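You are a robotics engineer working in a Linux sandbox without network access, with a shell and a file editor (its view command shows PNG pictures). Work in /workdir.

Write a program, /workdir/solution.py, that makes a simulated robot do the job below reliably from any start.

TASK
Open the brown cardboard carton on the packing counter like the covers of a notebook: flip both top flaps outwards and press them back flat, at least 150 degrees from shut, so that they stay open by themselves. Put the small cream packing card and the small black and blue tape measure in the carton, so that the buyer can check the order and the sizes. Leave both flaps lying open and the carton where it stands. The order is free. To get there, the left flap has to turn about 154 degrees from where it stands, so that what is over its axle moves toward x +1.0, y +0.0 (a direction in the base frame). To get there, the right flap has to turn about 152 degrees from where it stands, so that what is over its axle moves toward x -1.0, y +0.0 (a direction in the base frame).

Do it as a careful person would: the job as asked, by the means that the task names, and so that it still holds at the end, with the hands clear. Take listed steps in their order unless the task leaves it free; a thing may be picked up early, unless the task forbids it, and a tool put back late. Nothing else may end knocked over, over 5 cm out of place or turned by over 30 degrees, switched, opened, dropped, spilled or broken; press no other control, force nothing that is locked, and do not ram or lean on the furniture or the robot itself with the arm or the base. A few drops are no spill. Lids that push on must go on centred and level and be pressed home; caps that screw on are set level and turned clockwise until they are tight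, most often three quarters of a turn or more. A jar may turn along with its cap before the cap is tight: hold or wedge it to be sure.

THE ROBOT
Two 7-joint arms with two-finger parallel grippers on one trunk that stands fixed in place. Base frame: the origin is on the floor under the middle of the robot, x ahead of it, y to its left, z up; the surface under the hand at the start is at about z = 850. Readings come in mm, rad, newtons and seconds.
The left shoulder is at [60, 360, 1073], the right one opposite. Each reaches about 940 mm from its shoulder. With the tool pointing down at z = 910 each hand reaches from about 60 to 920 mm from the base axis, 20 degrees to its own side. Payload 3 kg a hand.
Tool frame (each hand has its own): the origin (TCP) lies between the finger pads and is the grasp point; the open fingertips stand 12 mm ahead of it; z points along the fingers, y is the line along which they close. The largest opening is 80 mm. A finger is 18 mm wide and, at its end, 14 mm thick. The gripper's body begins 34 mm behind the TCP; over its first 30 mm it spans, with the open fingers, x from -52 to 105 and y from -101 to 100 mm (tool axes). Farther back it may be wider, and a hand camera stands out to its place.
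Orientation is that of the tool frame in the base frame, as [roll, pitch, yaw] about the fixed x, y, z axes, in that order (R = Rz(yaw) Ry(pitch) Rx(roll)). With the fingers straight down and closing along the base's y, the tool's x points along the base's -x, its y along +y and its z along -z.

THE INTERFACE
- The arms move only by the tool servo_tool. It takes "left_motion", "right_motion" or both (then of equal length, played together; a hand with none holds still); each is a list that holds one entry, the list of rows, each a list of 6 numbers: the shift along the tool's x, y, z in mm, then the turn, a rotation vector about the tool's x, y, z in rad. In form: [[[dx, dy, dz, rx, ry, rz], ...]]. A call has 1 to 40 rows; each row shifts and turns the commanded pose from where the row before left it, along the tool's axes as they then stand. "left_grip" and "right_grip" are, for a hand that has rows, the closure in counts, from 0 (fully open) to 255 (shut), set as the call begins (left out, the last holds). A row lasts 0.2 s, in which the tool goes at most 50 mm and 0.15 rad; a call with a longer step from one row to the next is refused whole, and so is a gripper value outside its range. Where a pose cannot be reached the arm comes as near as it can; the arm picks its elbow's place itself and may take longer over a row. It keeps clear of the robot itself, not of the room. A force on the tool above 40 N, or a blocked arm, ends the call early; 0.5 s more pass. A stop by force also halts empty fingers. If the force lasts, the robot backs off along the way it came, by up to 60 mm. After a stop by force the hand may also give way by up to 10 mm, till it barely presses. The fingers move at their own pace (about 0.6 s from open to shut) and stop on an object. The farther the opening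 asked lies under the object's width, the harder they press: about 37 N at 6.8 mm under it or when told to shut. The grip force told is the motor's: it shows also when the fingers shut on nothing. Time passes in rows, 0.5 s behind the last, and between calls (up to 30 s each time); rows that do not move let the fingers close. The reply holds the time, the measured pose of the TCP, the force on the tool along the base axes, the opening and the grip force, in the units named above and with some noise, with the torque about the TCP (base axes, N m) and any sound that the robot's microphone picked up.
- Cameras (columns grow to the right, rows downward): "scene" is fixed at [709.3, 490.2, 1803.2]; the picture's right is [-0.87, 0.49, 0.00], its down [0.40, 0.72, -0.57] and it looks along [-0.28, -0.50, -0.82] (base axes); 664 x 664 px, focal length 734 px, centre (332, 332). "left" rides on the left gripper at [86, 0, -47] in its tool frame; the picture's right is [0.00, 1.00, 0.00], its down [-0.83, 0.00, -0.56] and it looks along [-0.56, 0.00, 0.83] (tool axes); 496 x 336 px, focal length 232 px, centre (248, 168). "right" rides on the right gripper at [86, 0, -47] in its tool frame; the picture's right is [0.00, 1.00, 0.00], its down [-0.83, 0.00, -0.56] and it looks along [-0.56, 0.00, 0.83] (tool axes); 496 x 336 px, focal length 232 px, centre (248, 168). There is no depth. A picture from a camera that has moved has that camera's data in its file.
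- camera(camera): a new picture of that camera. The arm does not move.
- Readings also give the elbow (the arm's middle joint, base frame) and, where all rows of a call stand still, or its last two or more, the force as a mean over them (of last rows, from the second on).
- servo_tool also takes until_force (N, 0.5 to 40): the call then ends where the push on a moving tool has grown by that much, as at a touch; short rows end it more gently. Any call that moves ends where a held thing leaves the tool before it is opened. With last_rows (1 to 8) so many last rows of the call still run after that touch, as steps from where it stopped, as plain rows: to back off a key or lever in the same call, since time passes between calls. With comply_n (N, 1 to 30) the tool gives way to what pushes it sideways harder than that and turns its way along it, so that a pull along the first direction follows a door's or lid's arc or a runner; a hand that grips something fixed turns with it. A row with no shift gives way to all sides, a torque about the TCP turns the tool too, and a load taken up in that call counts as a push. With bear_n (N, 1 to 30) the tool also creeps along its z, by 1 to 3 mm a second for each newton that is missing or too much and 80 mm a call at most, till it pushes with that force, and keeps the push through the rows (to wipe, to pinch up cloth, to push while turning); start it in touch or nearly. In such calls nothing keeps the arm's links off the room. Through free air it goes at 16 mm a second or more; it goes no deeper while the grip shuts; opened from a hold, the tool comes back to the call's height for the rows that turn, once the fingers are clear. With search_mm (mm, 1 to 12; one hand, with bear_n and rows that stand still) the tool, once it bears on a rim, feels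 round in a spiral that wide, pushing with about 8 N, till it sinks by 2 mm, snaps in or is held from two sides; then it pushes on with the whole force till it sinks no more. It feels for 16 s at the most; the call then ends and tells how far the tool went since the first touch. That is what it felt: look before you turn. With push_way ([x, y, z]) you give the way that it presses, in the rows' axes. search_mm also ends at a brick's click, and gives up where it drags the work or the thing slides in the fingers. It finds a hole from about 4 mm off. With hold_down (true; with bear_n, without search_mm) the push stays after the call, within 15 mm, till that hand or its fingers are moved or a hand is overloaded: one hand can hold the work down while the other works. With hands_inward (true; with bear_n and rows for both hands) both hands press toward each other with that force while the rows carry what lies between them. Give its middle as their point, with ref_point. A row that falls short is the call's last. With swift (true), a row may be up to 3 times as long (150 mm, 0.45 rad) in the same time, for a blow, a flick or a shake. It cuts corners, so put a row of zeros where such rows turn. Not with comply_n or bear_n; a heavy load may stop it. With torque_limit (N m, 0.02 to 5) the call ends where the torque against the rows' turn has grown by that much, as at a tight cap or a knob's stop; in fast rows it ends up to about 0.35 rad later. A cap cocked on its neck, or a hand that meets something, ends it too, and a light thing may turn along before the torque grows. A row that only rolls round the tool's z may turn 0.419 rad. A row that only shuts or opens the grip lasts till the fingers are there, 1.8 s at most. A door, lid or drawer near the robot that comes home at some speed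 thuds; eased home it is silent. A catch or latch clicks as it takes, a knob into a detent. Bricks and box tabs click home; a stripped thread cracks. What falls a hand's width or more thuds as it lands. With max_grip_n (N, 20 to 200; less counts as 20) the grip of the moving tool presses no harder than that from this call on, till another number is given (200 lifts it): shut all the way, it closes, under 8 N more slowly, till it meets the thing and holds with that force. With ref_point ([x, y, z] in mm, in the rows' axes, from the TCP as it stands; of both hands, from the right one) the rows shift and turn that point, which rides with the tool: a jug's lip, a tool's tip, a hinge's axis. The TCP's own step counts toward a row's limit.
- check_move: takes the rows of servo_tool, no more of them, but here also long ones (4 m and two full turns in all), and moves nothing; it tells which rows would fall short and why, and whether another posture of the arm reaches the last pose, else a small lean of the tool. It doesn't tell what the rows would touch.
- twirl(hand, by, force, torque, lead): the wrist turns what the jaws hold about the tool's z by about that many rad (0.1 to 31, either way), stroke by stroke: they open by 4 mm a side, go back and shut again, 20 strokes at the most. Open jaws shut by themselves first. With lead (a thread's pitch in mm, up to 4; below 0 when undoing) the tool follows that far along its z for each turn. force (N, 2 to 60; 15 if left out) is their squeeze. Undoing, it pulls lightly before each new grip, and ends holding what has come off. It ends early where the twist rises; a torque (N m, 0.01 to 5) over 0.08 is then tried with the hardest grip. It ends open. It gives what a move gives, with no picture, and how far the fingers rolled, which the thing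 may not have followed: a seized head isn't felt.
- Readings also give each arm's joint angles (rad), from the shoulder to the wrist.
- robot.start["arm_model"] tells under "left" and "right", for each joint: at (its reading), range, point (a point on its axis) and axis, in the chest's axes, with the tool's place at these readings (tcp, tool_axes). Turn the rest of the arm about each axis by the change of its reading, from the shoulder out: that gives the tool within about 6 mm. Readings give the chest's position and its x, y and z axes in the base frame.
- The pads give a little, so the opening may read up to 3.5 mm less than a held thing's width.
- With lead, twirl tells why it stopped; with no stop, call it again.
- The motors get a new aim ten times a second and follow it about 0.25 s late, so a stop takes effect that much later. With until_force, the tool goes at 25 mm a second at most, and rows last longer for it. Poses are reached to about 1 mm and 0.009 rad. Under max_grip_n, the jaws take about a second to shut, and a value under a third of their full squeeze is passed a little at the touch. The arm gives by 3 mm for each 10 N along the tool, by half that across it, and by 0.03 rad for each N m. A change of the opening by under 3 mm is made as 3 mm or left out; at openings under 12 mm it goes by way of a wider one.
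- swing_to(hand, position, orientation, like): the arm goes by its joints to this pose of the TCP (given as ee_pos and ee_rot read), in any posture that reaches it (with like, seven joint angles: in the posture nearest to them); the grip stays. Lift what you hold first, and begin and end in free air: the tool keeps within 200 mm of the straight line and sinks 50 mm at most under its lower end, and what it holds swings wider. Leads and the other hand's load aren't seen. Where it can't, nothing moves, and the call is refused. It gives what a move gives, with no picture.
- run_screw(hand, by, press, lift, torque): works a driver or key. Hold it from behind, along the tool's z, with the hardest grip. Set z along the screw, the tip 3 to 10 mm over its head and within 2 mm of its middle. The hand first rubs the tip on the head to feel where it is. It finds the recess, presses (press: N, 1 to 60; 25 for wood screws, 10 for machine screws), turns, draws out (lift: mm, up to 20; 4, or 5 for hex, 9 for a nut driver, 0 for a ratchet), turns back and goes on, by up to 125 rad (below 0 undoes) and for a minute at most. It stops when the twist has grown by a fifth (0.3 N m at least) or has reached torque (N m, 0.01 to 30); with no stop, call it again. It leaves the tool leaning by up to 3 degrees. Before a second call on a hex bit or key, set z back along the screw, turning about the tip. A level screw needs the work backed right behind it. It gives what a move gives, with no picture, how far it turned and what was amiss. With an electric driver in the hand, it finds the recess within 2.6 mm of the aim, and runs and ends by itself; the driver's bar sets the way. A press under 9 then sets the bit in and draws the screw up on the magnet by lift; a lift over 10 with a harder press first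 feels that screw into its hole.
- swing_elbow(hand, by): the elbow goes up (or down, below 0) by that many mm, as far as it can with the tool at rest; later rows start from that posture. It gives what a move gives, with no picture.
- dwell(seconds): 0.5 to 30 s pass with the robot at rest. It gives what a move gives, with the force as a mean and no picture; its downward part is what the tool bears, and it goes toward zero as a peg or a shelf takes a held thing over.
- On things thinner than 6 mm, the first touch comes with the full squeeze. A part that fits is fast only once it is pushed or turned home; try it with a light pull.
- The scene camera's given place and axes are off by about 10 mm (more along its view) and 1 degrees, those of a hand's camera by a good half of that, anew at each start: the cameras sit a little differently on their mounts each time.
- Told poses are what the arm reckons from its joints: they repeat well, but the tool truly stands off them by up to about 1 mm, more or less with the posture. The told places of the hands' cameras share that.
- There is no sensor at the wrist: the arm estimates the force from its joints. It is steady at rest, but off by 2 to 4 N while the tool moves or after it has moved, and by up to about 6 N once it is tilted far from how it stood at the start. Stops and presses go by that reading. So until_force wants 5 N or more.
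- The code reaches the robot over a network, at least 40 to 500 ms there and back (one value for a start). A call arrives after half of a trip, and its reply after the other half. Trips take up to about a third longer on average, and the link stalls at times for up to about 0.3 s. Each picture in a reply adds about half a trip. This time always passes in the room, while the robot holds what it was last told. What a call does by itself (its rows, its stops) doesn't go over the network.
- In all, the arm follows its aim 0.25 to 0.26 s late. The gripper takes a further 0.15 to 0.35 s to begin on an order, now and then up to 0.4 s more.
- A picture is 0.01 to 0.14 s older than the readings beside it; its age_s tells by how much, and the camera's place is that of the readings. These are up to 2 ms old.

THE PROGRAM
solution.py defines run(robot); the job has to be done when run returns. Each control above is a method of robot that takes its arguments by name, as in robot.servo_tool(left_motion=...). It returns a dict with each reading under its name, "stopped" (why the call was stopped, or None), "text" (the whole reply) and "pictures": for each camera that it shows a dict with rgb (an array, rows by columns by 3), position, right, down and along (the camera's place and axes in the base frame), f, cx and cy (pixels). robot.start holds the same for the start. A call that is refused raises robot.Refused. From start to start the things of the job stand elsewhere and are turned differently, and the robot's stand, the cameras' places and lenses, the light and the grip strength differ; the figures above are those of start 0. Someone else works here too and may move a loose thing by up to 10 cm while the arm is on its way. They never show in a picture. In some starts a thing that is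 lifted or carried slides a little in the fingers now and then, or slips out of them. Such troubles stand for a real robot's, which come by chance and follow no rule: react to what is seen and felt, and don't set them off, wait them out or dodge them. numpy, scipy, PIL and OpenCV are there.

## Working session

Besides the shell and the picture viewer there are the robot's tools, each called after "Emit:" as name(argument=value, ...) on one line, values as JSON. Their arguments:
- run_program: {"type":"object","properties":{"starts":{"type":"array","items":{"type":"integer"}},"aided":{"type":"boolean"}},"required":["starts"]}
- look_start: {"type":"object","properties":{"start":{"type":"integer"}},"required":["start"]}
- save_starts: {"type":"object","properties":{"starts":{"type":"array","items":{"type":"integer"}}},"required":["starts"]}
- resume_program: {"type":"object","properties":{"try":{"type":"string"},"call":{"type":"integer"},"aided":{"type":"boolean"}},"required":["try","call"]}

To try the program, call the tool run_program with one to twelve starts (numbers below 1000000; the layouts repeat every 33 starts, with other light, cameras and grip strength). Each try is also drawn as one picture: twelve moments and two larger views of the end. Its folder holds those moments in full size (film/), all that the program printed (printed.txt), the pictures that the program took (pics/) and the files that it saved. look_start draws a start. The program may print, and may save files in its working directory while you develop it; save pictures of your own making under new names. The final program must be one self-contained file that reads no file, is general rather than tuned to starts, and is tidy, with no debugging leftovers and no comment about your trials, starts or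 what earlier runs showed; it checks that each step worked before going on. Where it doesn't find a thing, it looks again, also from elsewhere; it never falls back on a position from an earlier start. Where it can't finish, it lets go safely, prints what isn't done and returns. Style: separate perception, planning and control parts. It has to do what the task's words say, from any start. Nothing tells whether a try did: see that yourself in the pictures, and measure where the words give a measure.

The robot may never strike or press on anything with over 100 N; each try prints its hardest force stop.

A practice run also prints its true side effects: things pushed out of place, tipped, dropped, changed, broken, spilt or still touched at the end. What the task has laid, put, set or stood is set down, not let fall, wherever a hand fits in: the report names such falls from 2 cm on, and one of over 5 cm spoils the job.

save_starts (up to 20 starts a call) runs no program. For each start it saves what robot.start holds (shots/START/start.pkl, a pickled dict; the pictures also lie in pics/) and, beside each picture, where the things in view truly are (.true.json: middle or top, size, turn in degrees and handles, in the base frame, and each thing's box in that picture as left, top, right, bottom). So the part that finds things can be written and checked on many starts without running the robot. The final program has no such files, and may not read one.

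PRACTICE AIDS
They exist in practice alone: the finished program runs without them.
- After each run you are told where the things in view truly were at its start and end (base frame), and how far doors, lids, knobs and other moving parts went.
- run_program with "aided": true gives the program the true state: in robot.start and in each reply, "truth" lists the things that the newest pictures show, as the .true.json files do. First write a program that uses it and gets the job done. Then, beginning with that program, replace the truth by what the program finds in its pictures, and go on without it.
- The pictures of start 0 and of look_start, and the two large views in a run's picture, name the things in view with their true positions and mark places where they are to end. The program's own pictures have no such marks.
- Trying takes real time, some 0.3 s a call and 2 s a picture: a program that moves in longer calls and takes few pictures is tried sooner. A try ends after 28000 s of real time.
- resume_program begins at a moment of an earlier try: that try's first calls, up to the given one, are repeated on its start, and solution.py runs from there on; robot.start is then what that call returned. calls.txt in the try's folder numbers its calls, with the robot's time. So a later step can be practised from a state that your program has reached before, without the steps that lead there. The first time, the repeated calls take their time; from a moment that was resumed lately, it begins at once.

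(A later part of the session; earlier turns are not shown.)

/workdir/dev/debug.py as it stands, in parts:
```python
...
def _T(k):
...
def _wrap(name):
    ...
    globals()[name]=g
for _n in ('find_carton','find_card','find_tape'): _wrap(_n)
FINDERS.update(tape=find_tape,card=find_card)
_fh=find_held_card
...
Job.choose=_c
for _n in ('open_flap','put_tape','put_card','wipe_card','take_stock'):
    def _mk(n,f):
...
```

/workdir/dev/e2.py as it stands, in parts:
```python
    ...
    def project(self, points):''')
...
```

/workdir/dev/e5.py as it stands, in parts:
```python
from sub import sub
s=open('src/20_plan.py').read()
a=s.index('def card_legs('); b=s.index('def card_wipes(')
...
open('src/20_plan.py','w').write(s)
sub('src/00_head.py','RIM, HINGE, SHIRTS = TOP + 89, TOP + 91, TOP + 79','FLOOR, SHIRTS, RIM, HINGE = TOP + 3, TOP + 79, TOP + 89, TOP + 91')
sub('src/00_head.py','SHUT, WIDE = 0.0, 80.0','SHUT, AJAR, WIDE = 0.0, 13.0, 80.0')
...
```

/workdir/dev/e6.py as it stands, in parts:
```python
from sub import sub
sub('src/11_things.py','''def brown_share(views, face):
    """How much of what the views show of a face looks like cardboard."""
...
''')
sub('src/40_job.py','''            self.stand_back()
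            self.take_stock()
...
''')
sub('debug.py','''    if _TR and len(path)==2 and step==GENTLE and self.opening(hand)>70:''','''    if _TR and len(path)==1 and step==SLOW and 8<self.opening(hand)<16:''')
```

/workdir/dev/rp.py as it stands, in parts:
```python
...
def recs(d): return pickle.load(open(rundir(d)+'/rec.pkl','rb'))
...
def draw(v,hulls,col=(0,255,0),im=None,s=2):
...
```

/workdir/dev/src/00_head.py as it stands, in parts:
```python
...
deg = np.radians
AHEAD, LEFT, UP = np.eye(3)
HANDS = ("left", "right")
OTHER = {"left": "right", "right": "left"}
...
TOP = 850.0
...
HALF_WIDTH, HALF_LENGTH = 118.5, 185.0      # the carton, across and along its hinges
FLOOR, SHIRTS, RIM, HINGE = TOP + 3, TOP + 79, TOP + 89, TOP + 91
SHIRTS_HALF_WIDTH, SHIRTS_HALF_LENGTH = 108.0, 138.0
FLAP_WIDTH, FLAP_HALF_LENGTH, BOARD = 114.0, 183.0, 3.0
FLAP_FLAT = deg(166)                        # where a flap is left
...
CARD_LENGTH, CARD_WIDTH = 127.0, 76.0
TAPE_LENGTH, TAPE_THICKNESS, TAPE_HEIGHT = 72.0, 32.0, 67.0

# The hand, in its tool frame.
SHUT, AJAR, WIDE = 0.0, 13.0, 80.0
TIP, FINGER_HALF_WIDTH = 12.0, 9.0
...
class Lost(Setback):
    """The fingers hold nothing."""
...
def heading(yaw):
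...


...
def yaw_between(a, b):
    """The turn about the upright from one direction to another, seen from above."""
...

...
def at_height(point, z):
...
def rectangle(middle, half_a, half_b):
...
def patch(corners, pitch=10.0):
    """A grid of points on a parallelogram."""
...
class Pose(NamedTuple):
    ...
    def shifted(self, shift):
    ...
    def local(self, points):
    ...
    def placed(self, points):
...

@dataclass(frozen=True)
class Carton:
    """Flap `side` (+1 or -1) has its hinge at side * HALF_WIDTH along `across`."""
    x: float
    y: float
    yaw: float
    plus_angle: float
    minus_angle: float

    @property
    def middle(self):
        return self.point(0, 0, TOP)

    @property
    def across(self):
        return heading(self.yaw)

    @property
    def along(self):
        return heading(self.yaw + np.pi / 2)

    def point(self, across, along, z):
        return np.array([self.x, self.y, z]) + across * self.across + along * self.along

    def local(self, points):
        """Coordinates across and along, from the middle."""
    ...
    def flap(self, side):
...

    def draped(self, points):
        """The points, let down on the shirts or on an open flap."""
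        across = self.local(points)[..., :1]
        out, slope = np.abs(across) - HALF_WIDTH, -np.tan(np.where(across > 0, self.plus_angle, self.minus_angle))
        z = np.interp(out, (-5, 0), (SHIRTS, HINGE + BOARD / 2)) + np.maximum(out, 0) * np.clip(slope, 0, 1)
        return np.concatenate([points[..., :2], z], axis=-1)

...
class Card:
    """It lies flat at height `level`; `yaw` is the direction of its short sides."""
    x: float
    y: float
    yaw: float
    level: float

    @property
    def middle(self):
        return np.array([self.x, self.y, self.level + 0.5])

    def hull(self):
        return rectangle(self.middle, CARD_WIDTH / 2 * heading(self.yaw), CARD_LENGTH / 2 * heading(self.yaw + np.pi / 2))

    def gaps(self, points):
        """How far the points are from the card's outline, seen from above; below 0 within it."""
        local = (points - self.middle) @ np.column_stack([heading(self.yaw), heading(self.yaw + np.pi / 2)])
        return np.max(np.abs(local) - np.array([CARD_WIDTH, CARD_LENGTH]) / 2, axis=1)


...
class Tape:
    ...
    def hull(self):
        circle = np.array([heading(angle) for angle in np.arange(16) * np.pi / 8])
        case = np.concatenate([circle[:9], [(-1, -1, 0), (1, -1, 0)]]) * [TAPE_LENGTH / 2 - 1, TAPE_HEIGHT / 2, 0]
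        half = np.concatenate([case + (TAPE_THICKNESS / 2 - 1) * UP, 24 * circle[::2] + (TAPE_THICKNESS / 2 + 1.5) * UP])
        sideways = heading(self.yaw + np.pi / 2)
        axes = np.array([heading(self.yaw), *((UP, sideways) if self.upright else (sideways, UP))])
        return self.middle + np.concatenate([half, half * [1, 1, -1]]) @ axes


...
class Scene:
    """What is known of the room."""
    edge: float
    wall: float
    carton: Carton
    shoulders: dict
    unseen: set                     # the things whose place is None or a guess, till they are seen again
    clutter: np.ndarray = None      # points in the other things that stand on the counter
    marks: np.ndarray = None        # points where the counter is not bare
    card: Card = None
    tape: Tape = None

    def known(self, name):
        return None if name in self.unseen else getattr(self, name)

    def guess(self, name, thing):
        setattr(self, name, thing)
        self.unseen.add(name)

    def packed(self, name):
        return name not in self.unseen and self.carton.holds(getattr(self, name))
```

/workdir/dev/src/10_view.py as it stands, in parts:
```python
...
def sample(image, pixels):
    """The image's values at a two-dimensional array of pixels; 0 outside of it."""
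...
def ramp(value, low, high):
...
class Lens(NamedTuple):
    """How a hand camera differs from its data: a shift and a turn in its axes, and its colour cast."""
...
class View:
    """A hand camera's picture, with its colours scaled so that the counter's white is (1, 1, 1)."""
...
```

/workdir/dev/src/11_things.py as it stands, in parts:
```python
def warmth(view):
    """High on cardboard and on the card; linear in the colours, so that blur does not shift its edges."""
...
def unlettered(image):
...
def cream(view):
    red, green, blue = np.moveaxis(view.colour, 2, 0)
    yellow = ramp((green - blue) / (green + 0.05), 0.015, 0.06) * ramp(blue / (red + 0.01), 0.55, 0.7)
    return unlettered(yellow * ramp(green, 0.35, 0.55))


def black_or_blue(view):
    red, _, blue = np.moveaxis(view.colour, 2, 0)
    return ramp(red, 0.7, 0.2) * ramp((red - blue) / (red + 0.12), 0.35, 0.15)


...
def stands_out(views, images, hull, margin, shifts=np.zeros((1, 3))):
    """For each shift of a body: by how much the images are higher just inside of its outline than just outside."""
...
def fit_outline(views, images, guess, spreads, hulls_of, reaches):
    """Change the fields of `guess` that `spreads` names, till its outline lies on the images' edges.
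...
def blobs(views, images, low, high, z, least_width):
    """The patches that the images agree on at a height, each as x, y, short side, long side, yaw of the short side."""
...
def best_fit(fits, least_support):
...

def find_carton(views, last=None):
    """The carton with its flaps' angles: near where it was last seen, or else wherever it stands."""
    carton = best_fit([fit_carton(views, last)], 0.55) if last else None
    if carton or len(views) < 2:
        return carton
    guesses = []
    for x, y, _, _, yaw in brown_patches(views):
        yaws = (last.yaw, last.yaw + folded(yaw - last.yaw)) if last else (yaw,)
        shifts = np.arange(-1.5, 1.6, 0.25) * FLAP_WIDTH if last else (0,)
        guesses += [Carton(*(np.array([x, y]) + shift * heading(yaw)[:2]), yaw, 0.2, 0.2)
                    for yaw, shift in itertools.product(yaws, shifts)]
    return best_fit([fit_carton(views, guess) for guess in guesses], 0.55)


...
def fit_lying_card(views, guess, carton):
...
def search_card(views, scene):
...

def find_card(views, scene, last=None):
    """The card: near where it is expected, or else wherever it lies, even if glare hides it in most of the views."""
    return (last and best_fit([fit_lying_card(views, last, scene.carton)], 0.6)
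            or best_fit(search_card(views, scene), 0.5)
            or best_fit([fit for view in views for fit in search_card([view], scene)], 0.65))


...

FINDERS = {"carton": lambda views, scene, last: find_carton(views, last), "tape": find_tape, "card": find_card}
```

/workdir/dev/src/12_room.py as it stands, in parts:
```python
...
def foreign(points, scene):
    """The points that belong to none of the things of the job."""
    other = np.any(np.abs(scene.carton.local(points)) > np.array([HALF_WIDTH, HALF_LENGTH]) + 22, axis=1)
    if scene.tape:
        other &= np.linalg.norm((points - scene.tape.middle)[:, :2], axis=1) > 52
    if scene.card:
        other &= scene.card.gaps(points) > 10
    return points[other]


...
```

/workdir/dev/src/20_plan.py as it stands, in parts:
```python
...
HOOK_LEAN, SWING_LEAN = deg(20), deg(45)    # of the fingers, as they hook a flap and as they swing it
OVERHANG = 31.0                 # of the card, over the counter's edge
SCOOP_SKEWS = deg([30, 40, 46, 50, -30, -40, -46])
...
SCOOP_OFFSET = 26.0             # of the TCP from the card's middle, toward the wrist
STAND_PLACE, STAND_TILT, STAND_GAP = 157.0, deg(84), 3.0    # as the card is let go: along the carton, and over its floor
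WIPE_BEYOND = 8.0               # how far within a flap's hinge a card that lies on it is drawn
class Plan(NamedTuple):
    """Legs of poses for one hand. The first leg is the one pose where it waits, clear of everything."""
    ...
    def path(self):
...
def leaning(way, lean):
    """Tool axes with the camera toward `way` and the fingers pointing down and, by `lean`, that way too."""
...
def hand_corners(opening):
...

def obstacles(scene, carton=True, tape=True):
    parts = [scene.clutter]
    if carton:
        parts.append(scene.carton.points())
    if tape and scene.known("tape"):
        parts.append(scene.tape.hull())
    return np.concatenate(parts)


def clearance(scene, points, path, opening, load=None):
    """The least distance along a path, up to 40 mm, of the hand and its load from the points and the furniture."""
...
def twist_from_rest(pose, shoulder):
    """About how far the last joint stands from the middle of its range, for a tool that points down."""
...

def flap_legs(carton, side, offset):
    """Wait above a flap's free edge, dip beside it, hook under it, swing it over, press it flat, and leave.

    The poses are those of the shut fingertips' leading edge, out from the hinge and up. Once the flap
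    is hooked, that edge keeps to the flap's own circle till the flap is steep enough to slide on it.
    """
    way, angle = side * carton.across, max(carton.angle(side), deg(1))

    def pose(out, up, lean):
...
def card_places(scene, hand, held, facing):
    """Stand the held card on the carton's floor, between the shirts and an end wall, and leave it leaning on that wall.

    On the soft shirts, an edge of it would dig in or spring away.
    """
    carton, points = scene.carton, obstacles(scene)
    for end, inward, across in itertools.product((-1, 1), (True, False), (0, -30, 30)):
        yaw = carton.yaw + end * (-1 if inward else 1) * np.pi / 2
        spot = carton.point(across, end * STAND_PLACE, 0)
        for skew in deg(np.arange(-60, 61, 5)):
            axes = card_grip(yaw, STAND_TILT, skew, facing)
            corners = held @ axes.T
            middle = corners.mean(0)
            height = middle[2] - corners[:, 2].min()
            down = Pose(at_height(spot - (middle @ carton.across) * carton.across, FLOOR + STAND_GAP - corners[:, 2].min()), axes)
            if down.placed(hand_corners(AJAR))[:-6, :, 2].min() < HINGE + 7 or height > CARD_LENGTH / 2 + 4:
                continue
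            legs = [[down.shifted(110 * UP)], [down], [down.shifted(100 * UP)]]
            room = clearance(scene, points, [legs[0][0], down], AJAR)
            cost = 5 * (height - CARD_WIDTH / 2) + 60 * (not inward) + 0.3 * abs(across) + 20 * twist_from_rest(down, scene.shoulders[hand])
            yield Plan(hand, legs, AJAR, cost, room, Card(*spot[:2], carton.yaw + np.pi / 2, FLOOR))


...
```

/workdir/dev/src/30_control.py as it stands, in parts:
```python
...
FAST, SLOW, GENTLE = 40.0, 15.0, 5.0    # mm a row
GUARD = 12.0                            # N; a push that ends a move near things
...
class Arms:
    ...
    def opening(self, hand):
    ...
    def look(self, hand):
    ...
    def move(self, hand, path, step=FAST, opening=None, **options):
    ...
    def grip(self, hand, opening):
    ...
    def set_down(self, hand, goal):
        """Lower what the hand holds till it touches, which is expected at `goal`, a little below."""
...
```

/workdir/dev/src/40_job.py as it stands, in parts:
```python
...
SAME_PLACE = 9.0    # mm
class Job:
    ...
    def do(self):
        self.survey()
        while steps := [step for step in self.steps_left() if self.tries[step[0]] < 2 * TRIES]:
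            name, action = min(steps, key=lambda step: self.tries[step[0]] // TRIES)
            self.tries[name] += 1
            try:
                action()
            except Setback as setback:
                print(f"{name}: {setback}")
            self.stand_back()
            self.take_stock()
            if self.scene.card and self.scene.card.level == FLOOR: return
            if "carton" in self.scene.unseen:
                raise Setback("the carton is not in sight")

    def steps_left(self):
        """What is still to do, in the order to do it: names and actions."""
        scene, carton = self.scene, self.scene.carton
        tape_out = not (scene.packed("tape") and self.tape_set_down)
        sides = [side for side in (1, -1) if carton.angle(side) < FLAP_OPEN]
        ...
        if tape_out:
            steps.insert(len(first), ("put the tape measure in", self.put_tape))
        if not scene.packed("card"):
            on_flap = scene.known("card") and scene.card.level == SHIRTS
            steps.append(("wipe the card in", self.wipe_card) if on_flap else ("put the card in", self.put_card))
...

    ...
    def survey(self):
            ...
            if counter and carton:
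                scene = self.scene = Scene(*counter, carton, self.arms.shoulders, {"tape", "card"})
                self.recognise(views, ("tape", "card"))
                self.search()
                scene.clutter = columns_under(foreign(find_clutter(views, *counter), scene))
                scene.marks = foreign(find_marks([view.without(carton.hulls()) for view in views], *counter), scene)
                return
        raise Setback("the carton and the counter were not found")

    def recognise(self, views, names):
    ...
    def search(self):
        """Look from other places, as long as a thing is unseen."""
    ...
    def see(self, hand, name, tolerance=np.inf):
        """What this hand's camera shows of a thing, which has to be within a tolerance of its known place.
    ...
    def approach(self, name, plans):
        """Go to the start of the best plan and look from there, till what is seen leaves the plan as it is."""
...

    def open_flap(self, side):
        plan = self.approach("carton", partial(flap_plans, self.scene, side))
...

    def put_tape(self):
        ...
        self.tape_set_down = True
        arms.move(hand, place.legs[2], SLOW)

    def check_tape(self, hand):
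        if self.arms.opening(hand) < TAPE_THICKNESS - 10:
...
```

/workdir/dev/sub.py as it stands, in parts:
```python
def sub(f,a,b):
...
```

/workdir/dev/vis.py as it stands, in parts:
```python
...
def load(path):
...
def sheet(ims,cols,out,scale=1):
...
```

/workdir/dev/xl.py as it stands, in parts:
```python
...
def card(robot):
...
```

View /tmp/a.png

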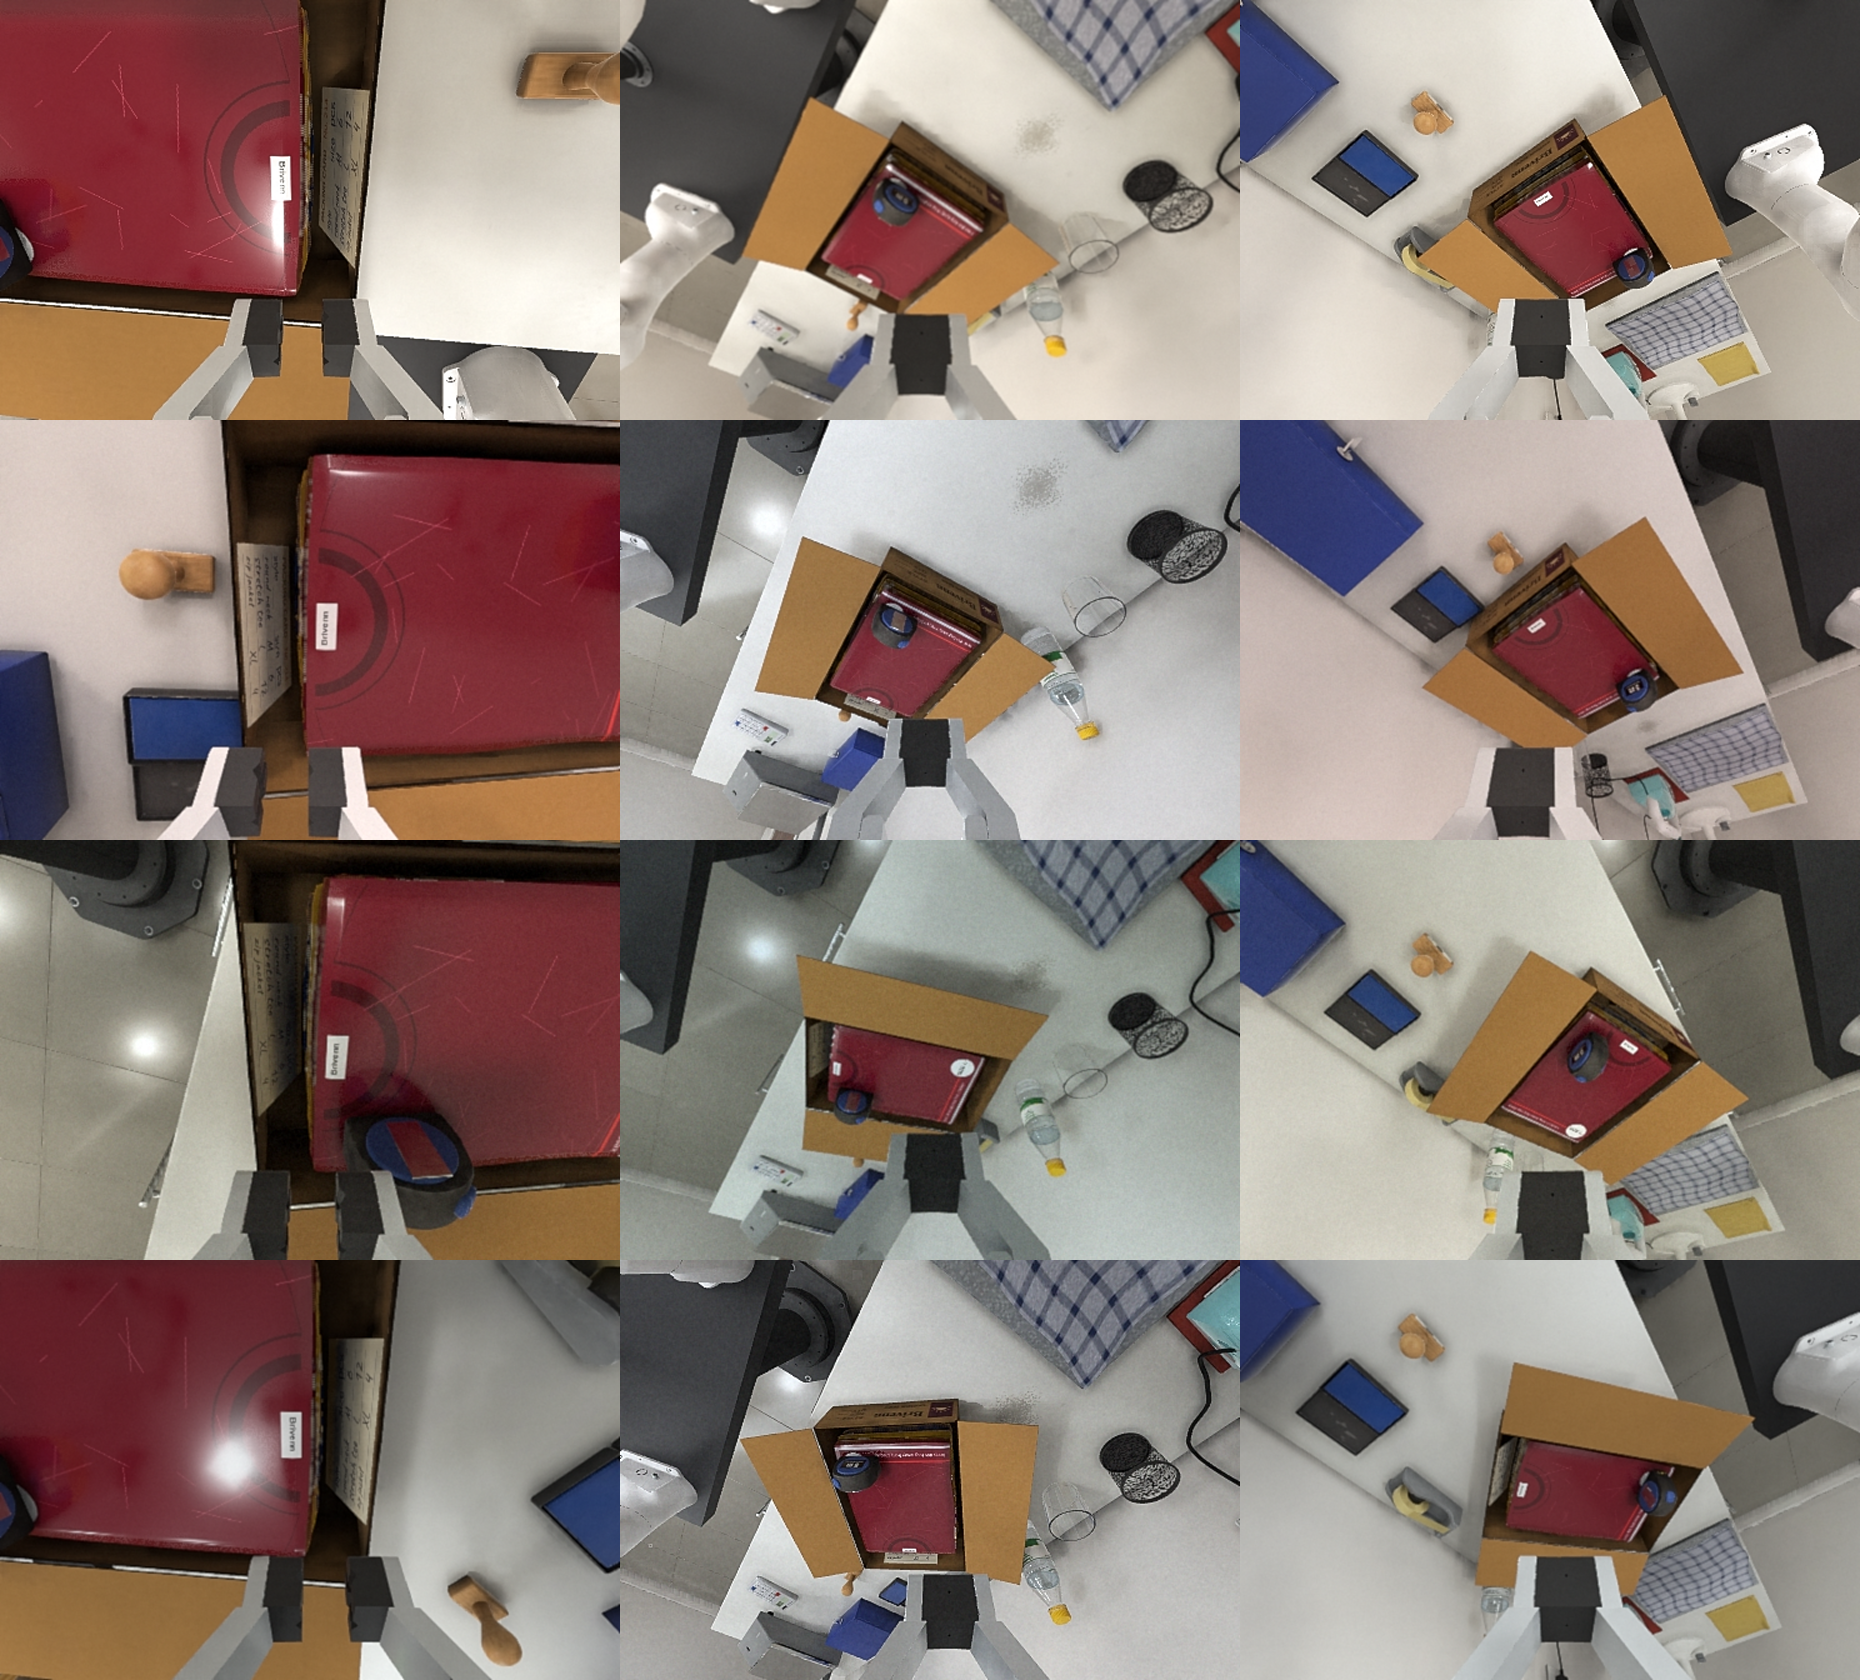

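```bash
cd /workdir/dev; cp -r src old/src_045; cat > e1.py <<'E'
from sub import sub
# ---- head
sub('src/00_head.py','''TAPE_LENGTH, TAPE_THICKNESS, TAPE_HEIGHT = 72.0, 32.0, 67.0
''','''TAPE_LENGTH, TAPE_THICKNESS, TAPE_HEIGHT = 72.0, 32.0, 67.0
BOTTLE_RADIUS, BOTTLE_SHOULDER = 32.0, TOP + 155
CAP_RADIUS, CAP_FOOT, CAP_TOP = 16.0, TOP + 197, TOP + 216
''')
sub('src/00_head.py','''    def draped(self, points):''','''    def sweep_gap(self, point):
        """How far a point is, seen from above, from the carton with its flaps open; below 0 within them."""
        beyond = np.abs(self.local(point)) - [HALF_WIDTH - FLAP_WIDTH * np.cos(FLAP_FLAT), FLAP_HALF_LENGTH]
        return np.linalg.norm(np.maximum(beyond, 0)) + min(beyond.max(), 0)

    def draped(self, points):''')
sub('src/00_head.py','''    """It lies flat at height `level`; `yaw` is the direction of its short sides."""''','''    """It lies flat at height `level`, or else stands on the carton's FLOOR; `yaw` is the direction of its short sides."""''')
sub('src/00_head.py','''@dataclass
class Scene:''','''@dataclass(frozen=True)
class Bottle:
    """The water bottle, which may stand in the way of a flap. It is seen and held by its cap."""
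    x: float
    y: float

    @property
    def middle(self):
        return np.array([self.x, self.y, (CAP_FOOT + CAP_TOP) / 2])

    def rings(self, heights):
        radii = np.interp(heights, (BOTTLE_SHOULDER, CAP_FOOT), (BOTTLE_RADIUS, CAP_RADIUS))
        return np.concatenate([at_height(self.middle, z) + radius * CIRCLE for z, radius in zip(heights, radii)])

    def hull(self):
        return self.rings((CAP_FOOT, CAP_TOP))

    def points(self):
        return self.rings(np.linspace(TOP, CAP_TOP, 12))


@dataclass
class Scene:''')
sub('src/00_head.py','''        circle = np.array([heading(angle) for angle in np.arange(16) * np.pi / 8])
        case = np.concatenate([circle[:9], ''','''        case = np.concatenate([CIRCLE[:9], ''')
sub('src/00_head.py','24 * circle[::2]','24 * CIRCLE[::2]')
sub('src/00_head.py','''HANDS = ("left", "right")''','''CIRCLE = np.array([(np.cos(angle), np.sin(angle), 0.0) for angle in np.arange(16) * np.pi / 8])
HANDS = ("left", "right")''')
sub('src/00_head.py','''    tape: Tape = None
''','''    tape: Tape = None
    bottle: Bottle = None
    bottle_goal: Bottle = None      # where it has to go, if it stands in the way
''')
# ---- things
sub('src/11_things.py','''def black_or_blue(view):''','''def shaded_cream(view):
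    """High on the card even in the carton's shade, where the cardboard is dark brown."""
    red, green, blue = np.moveaxis(view.colour, 2, 0)
    return unlettered(ramp(blue / (red + 0.02), 0.45, 0.6) * ramp(green, 0.08, 0.14) * ramp(green / (red + 0.02), 0.65, 0.8))


def yellow(view):
    red, green, blue = np.moveaxis(view.colour, 2, 0)
    return ramp(green / (red + 0.02), 0.72, 0.78) * ramp(blue / (red + 0.02), 0.5, 0.35)


def black_or_blue(view):''')
sub('src/11_things.py','''    yellow = ramp((green - blue) / (green + 0.05), 0.015, 0.06) * ramp(blue / (red + 0.01), 0.55, 0.7)
    return unlettered(yellow * ramp(green, 0.35, 0.55))''','''    yellowish = ramp((green - blue) / (green + 0.05), 0.015, 0.06) * ramp(blue / (red + 0.01), 0.55, 0.7)
    return unlettered(yellowish * ramp(green, 0.35, 0.55))''')
sub('src/11_things.py','''def find_card(views, scene, last=None):
    """The card: near where it is expected, or else wherever it lies, even if glare hides it in most of the views."""
    return (last and best_fit([fit_lying_card(views, last, scene.carton)], 0.6)
            or best_fit(search_card(views, scene), 0.5)
            or best_fit([fit for view in views for fit in search_card([view], scene)], 0.65))
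''','''def search_standing_card(views, carton):
    """Places for a card between the shirts and an end wall, each with how much more of it is cream than of the rest."""
    across = np.arange(-108, 109, 4.0)
    for view, end in itertools.product(views, (-1, 1)):
        points = np.array([[carton.point(part, end * along, z) for part in across]
                           for along, z in np.linspace((160, FLOOR + 28), (174, FLOOR + 58), 5)])
        pixels = view.project(points)
        creamy = (sample(shaded_cream(view), pixels) * sample(view.clear, pixels)).mean(0)
        for middle in across[np.abs(across) < HALF_WIDTH - CARD_LENGTH / 2]:
            on_card = np.abs(across - middle) < CARD_LENGTH / 2
            x, y, _ = carton.point(middle, end * 165, 0)
            yield Card(x, y, carton.yaw + np.pi / 2, FLOOR), creamy[on_card].mean() - creamy[~on_card].mean()


def find_card(views, scene, last=None):
    """The card: near where it is expected, or else wherever it is, even if glare hides it in most of the views."""
    standing = best_fit(search_standing_card(views, scene.carton), 0.55)
    if last and last.level == FLOOR and (standing or scene.known("card")):
        return standing
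    return (last and last.level != FLOOR and best_fit([fit_lying_card(views, last, scene.carton)], 0.6)
            or best_fit(search_card(views, scene), 0.5)
            or best_fit([fit for view in views for fit in search_card([view], scene)], 0.65)
            or standing)
''')
sub('src/11_things.py','''FINDERS = {"carton": lambda views, scene, last: find_carton(views, last), "tape": find_tape, "card": find_card}
''','''def find_bottle(views, scene, last=None):
    """The bottle, if it stands upright: by its yellow cap."""
    images = [yellow(view) for view in views]
    patches = blobs(views, images, (scene.edge, -900), (scene.wall, 900), Bottle(0, 0).middle[2], 12)
    fits = [fit_outline(views, [warmth(view) for view in views], Bottle(x, y), {"x": 20, "y": 20},
                        lambda bottle: [bottle.hull()], (12, 6, 3)) for x, y, _, long, _ in patches if long < 110]
    return best_fit([fit for fit in fits if stands_out(views, images, fit[0].hull(), 4.0) > 0.4], 0.5)


FINDERS = {"carton": find_carton, "tape": find_tape, "card": find_card, "bottle": find_bottle}
''')
sub('src/11_things.py','''def find_carton(views, last=None):''','''def find_carton(views, scene=None, last=None):''')
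# ---- room
sub('src/12_room.py','''    if scene.card:
''','''    if scene.bottle:
        other &= np.linalg.norm((points - scene.bottle.middle)[:, :2], axis=1) > BOTTLE_RADIUS + 20
    if scene.card:
''')
# ---- plan
sub('src/20_plan.py','''def obstacles(scene, carton=True, tape=True):
    parts = [scene.clutter]
''','''def obstacles(scene, carton=True, tape=True, bottle=True):
    parts = [scene.clutter]
    if bottle and scene.bottle:
        parts.append(scene.bottle.points())
''')
sub('src/20_plan.py','''def flap_legs(carton, side, offset):''','''def bottle_goal(scene):
    """A place close by where the bottle is out of the flaps' way, or as nearly so as can be; None if it may stay."""
    bottle, points = scene.bottle, obstacles(scene, carton=False, bottle=False)

    def cost(place):
        gap = scene.carton.sweep_gap(place.middle) - BOTTLE_RADIUS
        room = np.linalg.norm((points - place.middle)[:, :2], axis=1).min(initial=scene.wall - place.x) - BOTTLE_RADIUS
        return 3 * max(0, 10 - gap) + 6 * max(0, -gap) + 3 * max(0, 8 - room) + np.linalg.norm(place.middle - bottle.middle)

    if not bottle or scene.carton.sweep_gap(bottle.middle) > BOTTLE_RADIUS:
        return None
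    return min((Bottle(*(bottle.middle + shift * heading(yaw))[:2])
                for shift in np.linspace(12, BOTTLE_SHIFT, 12) for yaw in deg(np.arange(0, 360, 10))), key=cost)


def bottle_moves(scene):
    """Take the bottle by its cap from the front, lift it just clear of the counter, and stand it at its goal."""
    bottle, goal, points = scene.bottle, scene.bottle_goal, obstacles(scene, bottle=False)
    for hand, swing, lean in itertools.product(HANDS, deg([0, 25, -25]), deg([60, 45, 75])):
        way = heading(yaw_between(AHEAD, bottle.middle - scene.shoulders[hand]) + swing)
        grasp = Pose(bottle.middle, leaning(way, lean))
        down, back = grasp.shifted(goal.middle - bottle.middle), -70 * grasp.axes[:, 2]
        legs = [[grasp.shifted(back)], [grasp], [grasp.shifted(7 * UP), down.shifted(7 * UP)], [down], [down.shifted(back)]]
        room = clearance(scene, points, [pose for leg in legs for pose in leg], WIDE)
        yield Plan(hand, legs, WIDE, 40 * abs(swing) + 40 * abs(lean - deg(55)), room, goal)


def flap_legs(carton, side, offset):''')
sub('src/20_plan.py','''OVERHANG = 31.0 ''','''BOTTLE_SHIFT = 44.0             # at the most, so that it still stands in its place
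OVERHANG = 31.0 ''')
sub('src/20_plan.py','157.0, deg(84), 3.0 ','155.0, deg(85), 2.0 ')
sub('src/20_plan.py','''    carton, points = scene.carton, obstacles(scene)
    for end, inward, across in''','''    carton = scene.carton
    shirts = rectangle(carton.point(0, 0, SHIRTS), SHIRTS_HALF_WIDTH * carton.across, (SHIRTS_HALF_LENGTH - 20) * carton.along)
    points = np.concatenate([obstacles(scene), patch(shirts, 20.0)])
    for end, inward, across in''')
sub('src/20_plan.py','''        for skew in deg(np.arange(-60, 61, 5)):''','''        for skew in deg(np.arange(-60, 61, 4)):''')
sub('src/20_plan.py','''            if down.placed(hand_corners(AJAR))[:-6, :, 2].min() < HINGE + 7 or height > CARD_LENGTH / 2 + 4:
                continue
            legs = [[down.shifted(110 * UP)], [down], [down.shifted(100 * UP)]]
            room = clearance(scene, points, [legs[0][0], down], AJAR)
            cost = 5 * (height - CARD_WIDTH / 2) + 60 * (not inward) + 0.3 * abs(across) + 20 * twist_from_rest(down, scene.shoulders[hand])
''','''            if down.position[2] < SHIRTS or height > CARD_LENGTH / 2 + 4:
                continue
            legs = [[down.shifted(110 * UP)], [down], [down.shifted(100 * UP)]]
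            room = clearance(scene, points, [legs[0][0], down], SHUT)
            cost = 2 * height + 15 * max(0, height - 49) + 60 * (not inward) + 0.3 * abs(across)
            cost += 20 * twist_from_rest(down, scene.shoulders[hand])
''')
# ---- job
sub('src/40_job.py','''            if self.scene.card and self.scene.card.level == FLOOR: return
            if "carton"''','''            if "carton"''')
sub('src/40_job.py','''        if self.scene.card and self.scene.card.level == FLOOR: return
''','')
sub('src/40_job.py','''        if not scene.packed("card"):
''','''        if sides and scene.bottle_goal and np.linalg.norm(scene.bottle.middle - scene.bottle_goal.middle) > SAME_PLACE:
            steps.insert(0, ("stand the bottle aside", self.shift_bottle))
        if not scene.packed("card"):
''')
sub('src/40_job.py','''{"tape", "card"})
                self.recognise(views, ("tape", "card"))
                self.search()
''','''{"tape", "card", "bottle"})
                self.recognise(views, sorted(scene.unseen))
                self.search()
                scene.unseen.discard("bottle")
''')
sub('src/40_job.py','''*counter), scene)
                return
''','''*counter), scene)
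                scene.bottle_goal = bottle_goal(scene)
                return
''')
sub('src/40_job.py','''    def open_flap(self, side):''','''    def shift_bottle(self):
        plan = self.approach("bottle", partial(bottle_moves, self.scene))
        arms, hand = self.arms, plan.hand
        _, grasp, over, (down,), away = plan.legs
        arms.move(hand, grasp, SLOW, until_force=GUARD)
        self.see(hand, "bottle", SAME_PLACE)
        self.scene.guess("bottle", plan.goal)
        try:
            arms.grip(hand, SHUT)
            if arms.opening(hand) < CAP_RADIUS:
                raise Lost("the bottle is not in the fingers")
            arms.move(hand, over, 3.0)
            arms.set_down(hand, down)
        finally:
            arms.grip(hand, WIDE)
        arms.move(hand, away, SLOW)
        self.recognise([arms.look(hand)], ["bottle"])

    def open_flap(self, side):''')
sub('src/40_job.py','''        arms.move(hand, place.legs[2], SLOW)
        arms.look(hand)
''','''        arms.move(hand, place.legs[2], SLOW)
        self.recognise([arms.look(hand)], ["card"])
''')
sub('debug.py','''for _n in ('find_carton','find_card','find_tape'): _wrap(_n)
FINDERS.update(tape=find_tape,card=find_card)''','''for _n in ('find_carton','find_card','find_tape','find_bottle'): _wrap(_n)
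FINDERS.update(tape=find_tape,card=find_card,carton=find_carton,bottle=find_bottle)''')
sub('debug.py','''        elif r:
''','''        elif r and name=='find_bottle':
            t=_T('water bottle'); s=f"{r.middle[:2]} true {t and (t['centre'],t['tilt'])}"
        elif r:
''')
sub('debug.py',"'wipe_card','take_stock'","'wipe_card','take_stock','shift_bottle'")
E
python3 e1.py
cat > t23.py <<'E'
exec(open('/workdir/dev/t13.py').read())
ds=sorted({os.path.basename(d) for d in glob.glob('../runs/024_*')+glob.glob('../runs/039_*')+glob.glob('../runs/04[25]_*')})
for d in ds[int(sys.argv[1])::2]:
    R=recs(d); i=[k for k,r in enumerate(R) if r['fn']=='find_card'][0]; vs,a,r=get(d,i); b=[T(x['truth'],'water bottle') for x in R if T(x['truth'],'water bottle')]
    sc=a[0]; t0=time.time(); f=find_bottle(vs,sc); out=f"{d} {f and f.middle[:2]-b[0]['centre'][:2]} {time.time()-t0:.1f}s | later:"
    worst=0; errs=[]
    for i,r in enumerate(R):
        if r['fn']=='find_card' and len(r['views'])<=2:
            vs,a,r=get(d,i); sc=a[0]
            s=max(x[1] for x in search_standing_card(vs,sc.carton)); k=T(r['truth'],'packing card')
            if k['centre'][2]>870 and k['centre'][2]<910: out+=f' GAP {s:.2f}'
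            else: worst=max(worst,s)
            f=find_bottle(vs,sc); t=T(r['truth'],'water bottle')
            if len(vs)==2 or f: errs.append('-' if not f else '%.0f%s'%(np.linalg.norm(f.middle[:2]-t['centre'][:2]),'t'*(t['tilt']>2)))
    print(out,' '.join(errs),'| false standing %.2f'%worst,flush=True)
E
(python3 t23.py 0 > /tmp/o0 2>&1 & python3 t23.py 1 > /tmp/o1 2>&1; wait); cat /tmp/o0 /tmp/o1 | sort
```

```text
024_start10 [-1.3  0.7] 0.2s | later: GAP 0.03 - - - - | false standing 0.35
024_start11 [-0.7  0.3] 0.3s | later: GAP 0.00 1 1 1 1 1 1 1 1 1 1 1 | false standing 0.39
024_start12 [-1.7 -0.1] 0.2s | later: GAP 0.00 4 - - - | false standing 0.33
024_start23 [-0.2 -2.4] 0.2s | later: GAP 0.00 5 - - 4 5 | false standing 0.11
024_start25 [-0.3 -0.4] 0.3s | later: GAP 0.00 - - - - | false standing 0.09
024_start3 [-1.1  0.4] 0.2s | later: GAP 0.08 13t - - - | false standing 0.60
024_start4 [-0.3  0.4] 0.3s | later: GAP 0.00 - - - - - | false standing 0.35
024_start5 [-1.6  1.3] 0.3s | later: 3 4 4 3 3 3 3 3 3 3 4 | false standing 0.65
024_start7 [0.2 0.4] 0.3s | later: GAP 0.05 - - - - | false standing 0.23
024_start9 [-1.1  0.5] 0.2s | later: GAP 0.00 - 2 2 2 - - 2 2 2 2 2 | false standing 0.83
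039_start0 [1.2 0.2] 0.2s | later: GAP 0.01 GAP 0.01 2 3 3 3 3 3 | false standing 0.33
039_start1 [-0.7 -0.5] 0.2s | later: GAP 0.03 3 3 - - | false standing 0.29
039_start11 [-0.5  0.1] 0.2s | later: GAP 0.00 1 1 1 1 | false standing 0.35
039_start12 [-1.7  0.4] 0.2s | later: GAP 0.00 3 4 - - - - - - - - - - | false standing 0.14
039_start13 [-0.9  0. ] 0.2s | later: GAP 0.14 - - - - | false standing 0.58
039_start14 [-1.2 -2.4] 0.5s | later: GAP 0.19 - - - - - | false standing 0.71
039_start15 [-1.5 -0.6] 0.3s | later: GAP 0.03 - 3 3 4 3 | false standing 0.31
039_start2 [-3.1  0.8] 0.2s | later: GAP 0.03 5 4 4 5 5 | false standing 0.45
039_start5 [-2.1  1. ] 0.2s | later: GAP 0.00 3 - 3 2 | false standing 0.65
039_start6 [-1.7  0.8] 0.3s | later: GAP 0.00 - - - - - | false standing 0.05
039_start8 [-2.1 -0.6] 0.5s | later: GAP 0.00 5 - - - - | false standing 0.16
039_start9 [-1.2  0.6] 0.3s | later: GAP 0.00 2 - 1 1 | false standing 0.54
042_start16 [-0.6 -0.6] 0.6s | later: GAP 0.00 2 2 - 2 | false standing 0.61
042_start18 [0.3 0.3] 0.6s | later: GAP 0.05 - - - - - - - - - - - | false standing 0.33
042_start20 [0.1 0.1] 0.6s | later: GAP 0.00 - - - - | false standing 0.65
042_start21 [ 0.3 -0.1] 0.4s | later: GAP 0.20 - - - - - | false standing 0.57
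042_start22 [0.1 1.1] 0.3s | later: GAP 0.04 - - - - - - - - - - - | false standing 0.41
042_start24 [-1.2  1. ] 0.4s | later: GAP 0.10 - - - - - | false standing 0.61
045_start12 [-1.7  0.5] 0.4s | later: GAP 0.00 GAP 0.93 - - - - | false standing 0.09
045_start26 [0.7 0. ] 0.5s | later: GAP 0.10 GAP 0.39 3 6 3 4 4 | false standing 0.39
045_start27 [-0.1  0.6] 0.3s | later: GAP 0.11 GAP 0.70 - - - - - | false standing 0.74
045_start28 [-0.8 -0.3] 0.3s | later: GAP 0.00 GAP 0.85 - - - 19t | false standing 0.71
```

```bash
cd /workdir/dev; cat > t24.py <<'E'
exec(open('/workdir/dev/t13.py').read())
ims=[]
for s in (26,27,12,28):
    d=f'045_start{s}'; R=recs(d); vs,a,r=get(d,len(R)-1); sc=a[0]; c=sc.carton
    f=[f for f in sorted(glob.glob(f'../runs/{d}/pics/*.png')) if 'scene' not in f][-3]
    m=[x for x in r['views'] if x[1]=='right'][0]
    v=View(vis.load(f),'right',13,Lens(m[3],m[4])); k=T(r['truth'],'packing card'); loc=c.local(np.array(k['centre'])); e=np.sign(loc[1])
    pts=np.array([[c.point(p,e*al,z) for p in np.arange(-108,109,12)] for al,z in np.linspace((152,FLOOR+8),(178,FLOOR+66),5)])
    col=sample(cv2.morphologyEx(v.colour,cv2.MORPH_CLOSE,np.ones((5,5))),v.project(pts)); print(s,loc,v.white,max(x[1] for x in search_standing_card([v],c)))
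    with np.printoptions(precision=2):
        print(col[::2,:,1]); print((col[...,2]/col[...,0])[::2]); print((col[...,1]/col[...,0])[2])
    im=draw(v,[pts.reshape(-1,3)],s=1); ims+=[im,(shaded_cream(v)*255).astype(np.uint8)]
vis.sheet(ims,4,'/tmp/a.png',0.9)
vs,a,r=get('045_start12',len(recs('045_start12'))-1); sc=a[0]
images=[yellow(v) for v in vs]; p=blobs(vs,images,(sc.edge,-900),(sc.wall,900),1056,12); print(p,[ (v.project(np.array([950,50,1056.])),sample(v.clear,v.project(np.array([[[950,50,1056.]]])))) for v in vs])
E
python3 t24.py
```

```text
26 [  -9.6 -165.5] 214.94348 0.9699251
[[0.04 0.09 0.1  0.31 0.37 0.34 0.32 0.32 0.31 0.3  0.31 0.3  0.3  0.31 0.18 0.21 0.18 0.17 0.16]
 [0.08 0.06 0.03 0.3  0.4  0.4  0.4  0.39 0.39 0.38 0.38 0.35 0.35 0.37 0.1  0.22 0.18 0.15 0.  ]
 [0.25 0.11 0.09 0.43 0.7  0.68 0.67 0.65 0.63 0.6  0.63 0.62 0.64 0.62 0.1  0.16 0.13 0.14 0.  ]]
[[0.25 0.38 0.4  0.71 0.78 0.75 0.74 0.75 0.76 0.75 0.75 0.73 0.72 0.74 0.48 0.48 0.46 0.46 0.43]
 [0.29 0.3  0.32 0.8  0.9  0.88 0.89 0.88 0.86 0.88 0.87 0.87 0.88 0.86 0.35 0.46 0.44 0.43  nan]
 [0.83 0.35 0.36 0.71 0.81 0.81 0.8  0.79 0.79 0.8  0.78 0.77 0.78 0.75 0.38 0.44 0.39 0.39  nan]]
[0.64 0.62 0.55 0.91 0.95 0.95 0.95 0.96 0.95 0.95 0.95 0.96 0.95 0.95 0.67 0.73 0.72 0.72  nan]
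27 [  10.3 -165.1] 213.73256 0.9508706
[[0.06 0.09 0.1  0.14 0.14 0.22 0.18 0.18 0.17 0.2  0.22 0.23 0.23 0.24 0.23 0.27 0.09 0.12 0.13]
 [0.05 0.06 0.1  0.15 0.21 0.38 0.36 0.38 0.38 0.38 0.39 0.38 0.4  0.38 0.4  0.42 0.17 0.18 0.23]
 [0.1  0.09 0.13 0.17 0.18 0.73 0.73 0.7  0.7  0.72 0.72 0.68 0.7  0.68 0.7  0.62 0.19 0.34 0.35]]
[[0.32 0.39 0.38 0.46 0.47 0.72 0.7  0.68 0.68 0.7  0.71 0.7  0.67 0.69 0.67 0.71 0.36 0.42 0.43]
 [0.28 0.3  0.37 0.44 0.48 0.89 0.91 0.88 0.91 0.92 0.89 0.93 0.88 0.92 0.88 0.86 0.46 0.48 0.48]
 [0.31 0.37 0.45 0.46 0.46 0.84 0.86 0.86 0.85 0.84 0.84 0.86 0.83 0.84 0.84 0.82 0.44 0.98 1.02]]
[0.58 0.6  0.68 0.73 0.76 0.95 0.97 0.96 0.96 0.96 0.95 0.95 0.95 0.96 0.95 0.94 0.74 0.73 0.74]
12 [ -17.6 -165.6] 149.31015 0.9654146
[[0.14 0.22 0.21 0.22 0.2  0.17 0.15 0.1  0.11 0.12 0.14 0.15 0.15 0.08 0.08 0.09 0.1  0.08 0.03]
 [0.05 0.08 0.08 0.31 0.3  0.29 0.25 0.27 0.27 0.26 0.29 0.25 0.3  0.12 0.1  0.08 0.03 0.03 0.05]
 [0.13 0.11 0.12 0.66 0.68 0.68 0.66 0.65 0.64 0.65 0.66 0.66 0.65 0.18 0.16 0.13 0.08 0.07 0.23]]
[[0.37 0.46 0.5  0.77 0.76 0.77 0.8  0.76 0.76 0.82 0.65 0.67 0.67 0.67 0.31 0.33 0.4  0.35 0.42]
 [0.31 0.31 0.37 0.82 0.85 0.88 0.86 0.81 0.82 0.83 0.85 0.85 0.84 0.4  0.33 0.33 0.31 0.38 0.33]
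 [0.39 0.31 0.41 0.75 0.75 0.76 0.75 0.73 0.73 0.76 0.74 0.74 0.72 0.42 0.43 0.39 0.23 0.29 0.91]]
[0.63 0.65 0.66 0.9  0.91 0.93 0.94 0.9  0.91 0.89 0.92 0.9  0.92 0.77 0.68 0.66 0.55 0.57 0.62]
28 [ -11.3 -164.9] 152.75821 0.958664
[[0.03 0.04 0.04 0.19 0.16 0.15 0.14 0.14 0.12 0.12 0.14 0.12 0.11 0.13 0.07 0.08 0.07 0.07 0.  ]
 [0.08 0.04 0.02 0.4  0.42 0.42 0.44 0.42 0.49 0.43 0.53 0.49 0.46 0.44 0.06 0.09 0.13 0.13 0.  ]
 [0.23 0.09 0.17 0.47 1.   1.   0.97 0.96 0.97 0.98 0.98 0.99 0.91 0.83 0.12 0.21 0.21 0.   0.  ]]
[[0.34 0.27 0.36 0.58 0.52 0.51 0.5  0.44 0.4  0.44 0.42 0.33 0.32 0.39 0.26 0.31 0.3  0.3   nan]
 [0.29 0.24 0.25 0.87 0.9  0.89 0.88 0.89 0.87 0.89 0.86 0.86 0.86 0.85 0.26 0.32 0.38 0.37  nan]
 [0.9  0.25 0.44 0.7  0.86 0.86 0.86 0.85 0.84 0.86 0.85 0.84 0.84 0.82 0.35 0.44 0.45  nan  nan]]
[0.61 0.53 0.51 0.95 0.96 0.96 0.96 0.96 0.95 0.96 0.96 0.94 0.95 0.94 0.58 0.65 0.7  0.71  nan]
[(948.516357421875, 52.730804443359375, 25.793556213378906, 47.42686462402344, np.float64(0.9827936607649388))] [(array([347.9, 262.9]), array([[1.]], dtype=float32)), (array([200.6, 300.3]), array([[0.]], dtype=float32))]/workdir/dev/t24.py:11: RuntimeWarning: invalid value encountered in divide
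  print(col[::2,:,1]); print((col[...,2]/col[...,0])[::2]); print((col[...,1]/col[...,0])[2])
```

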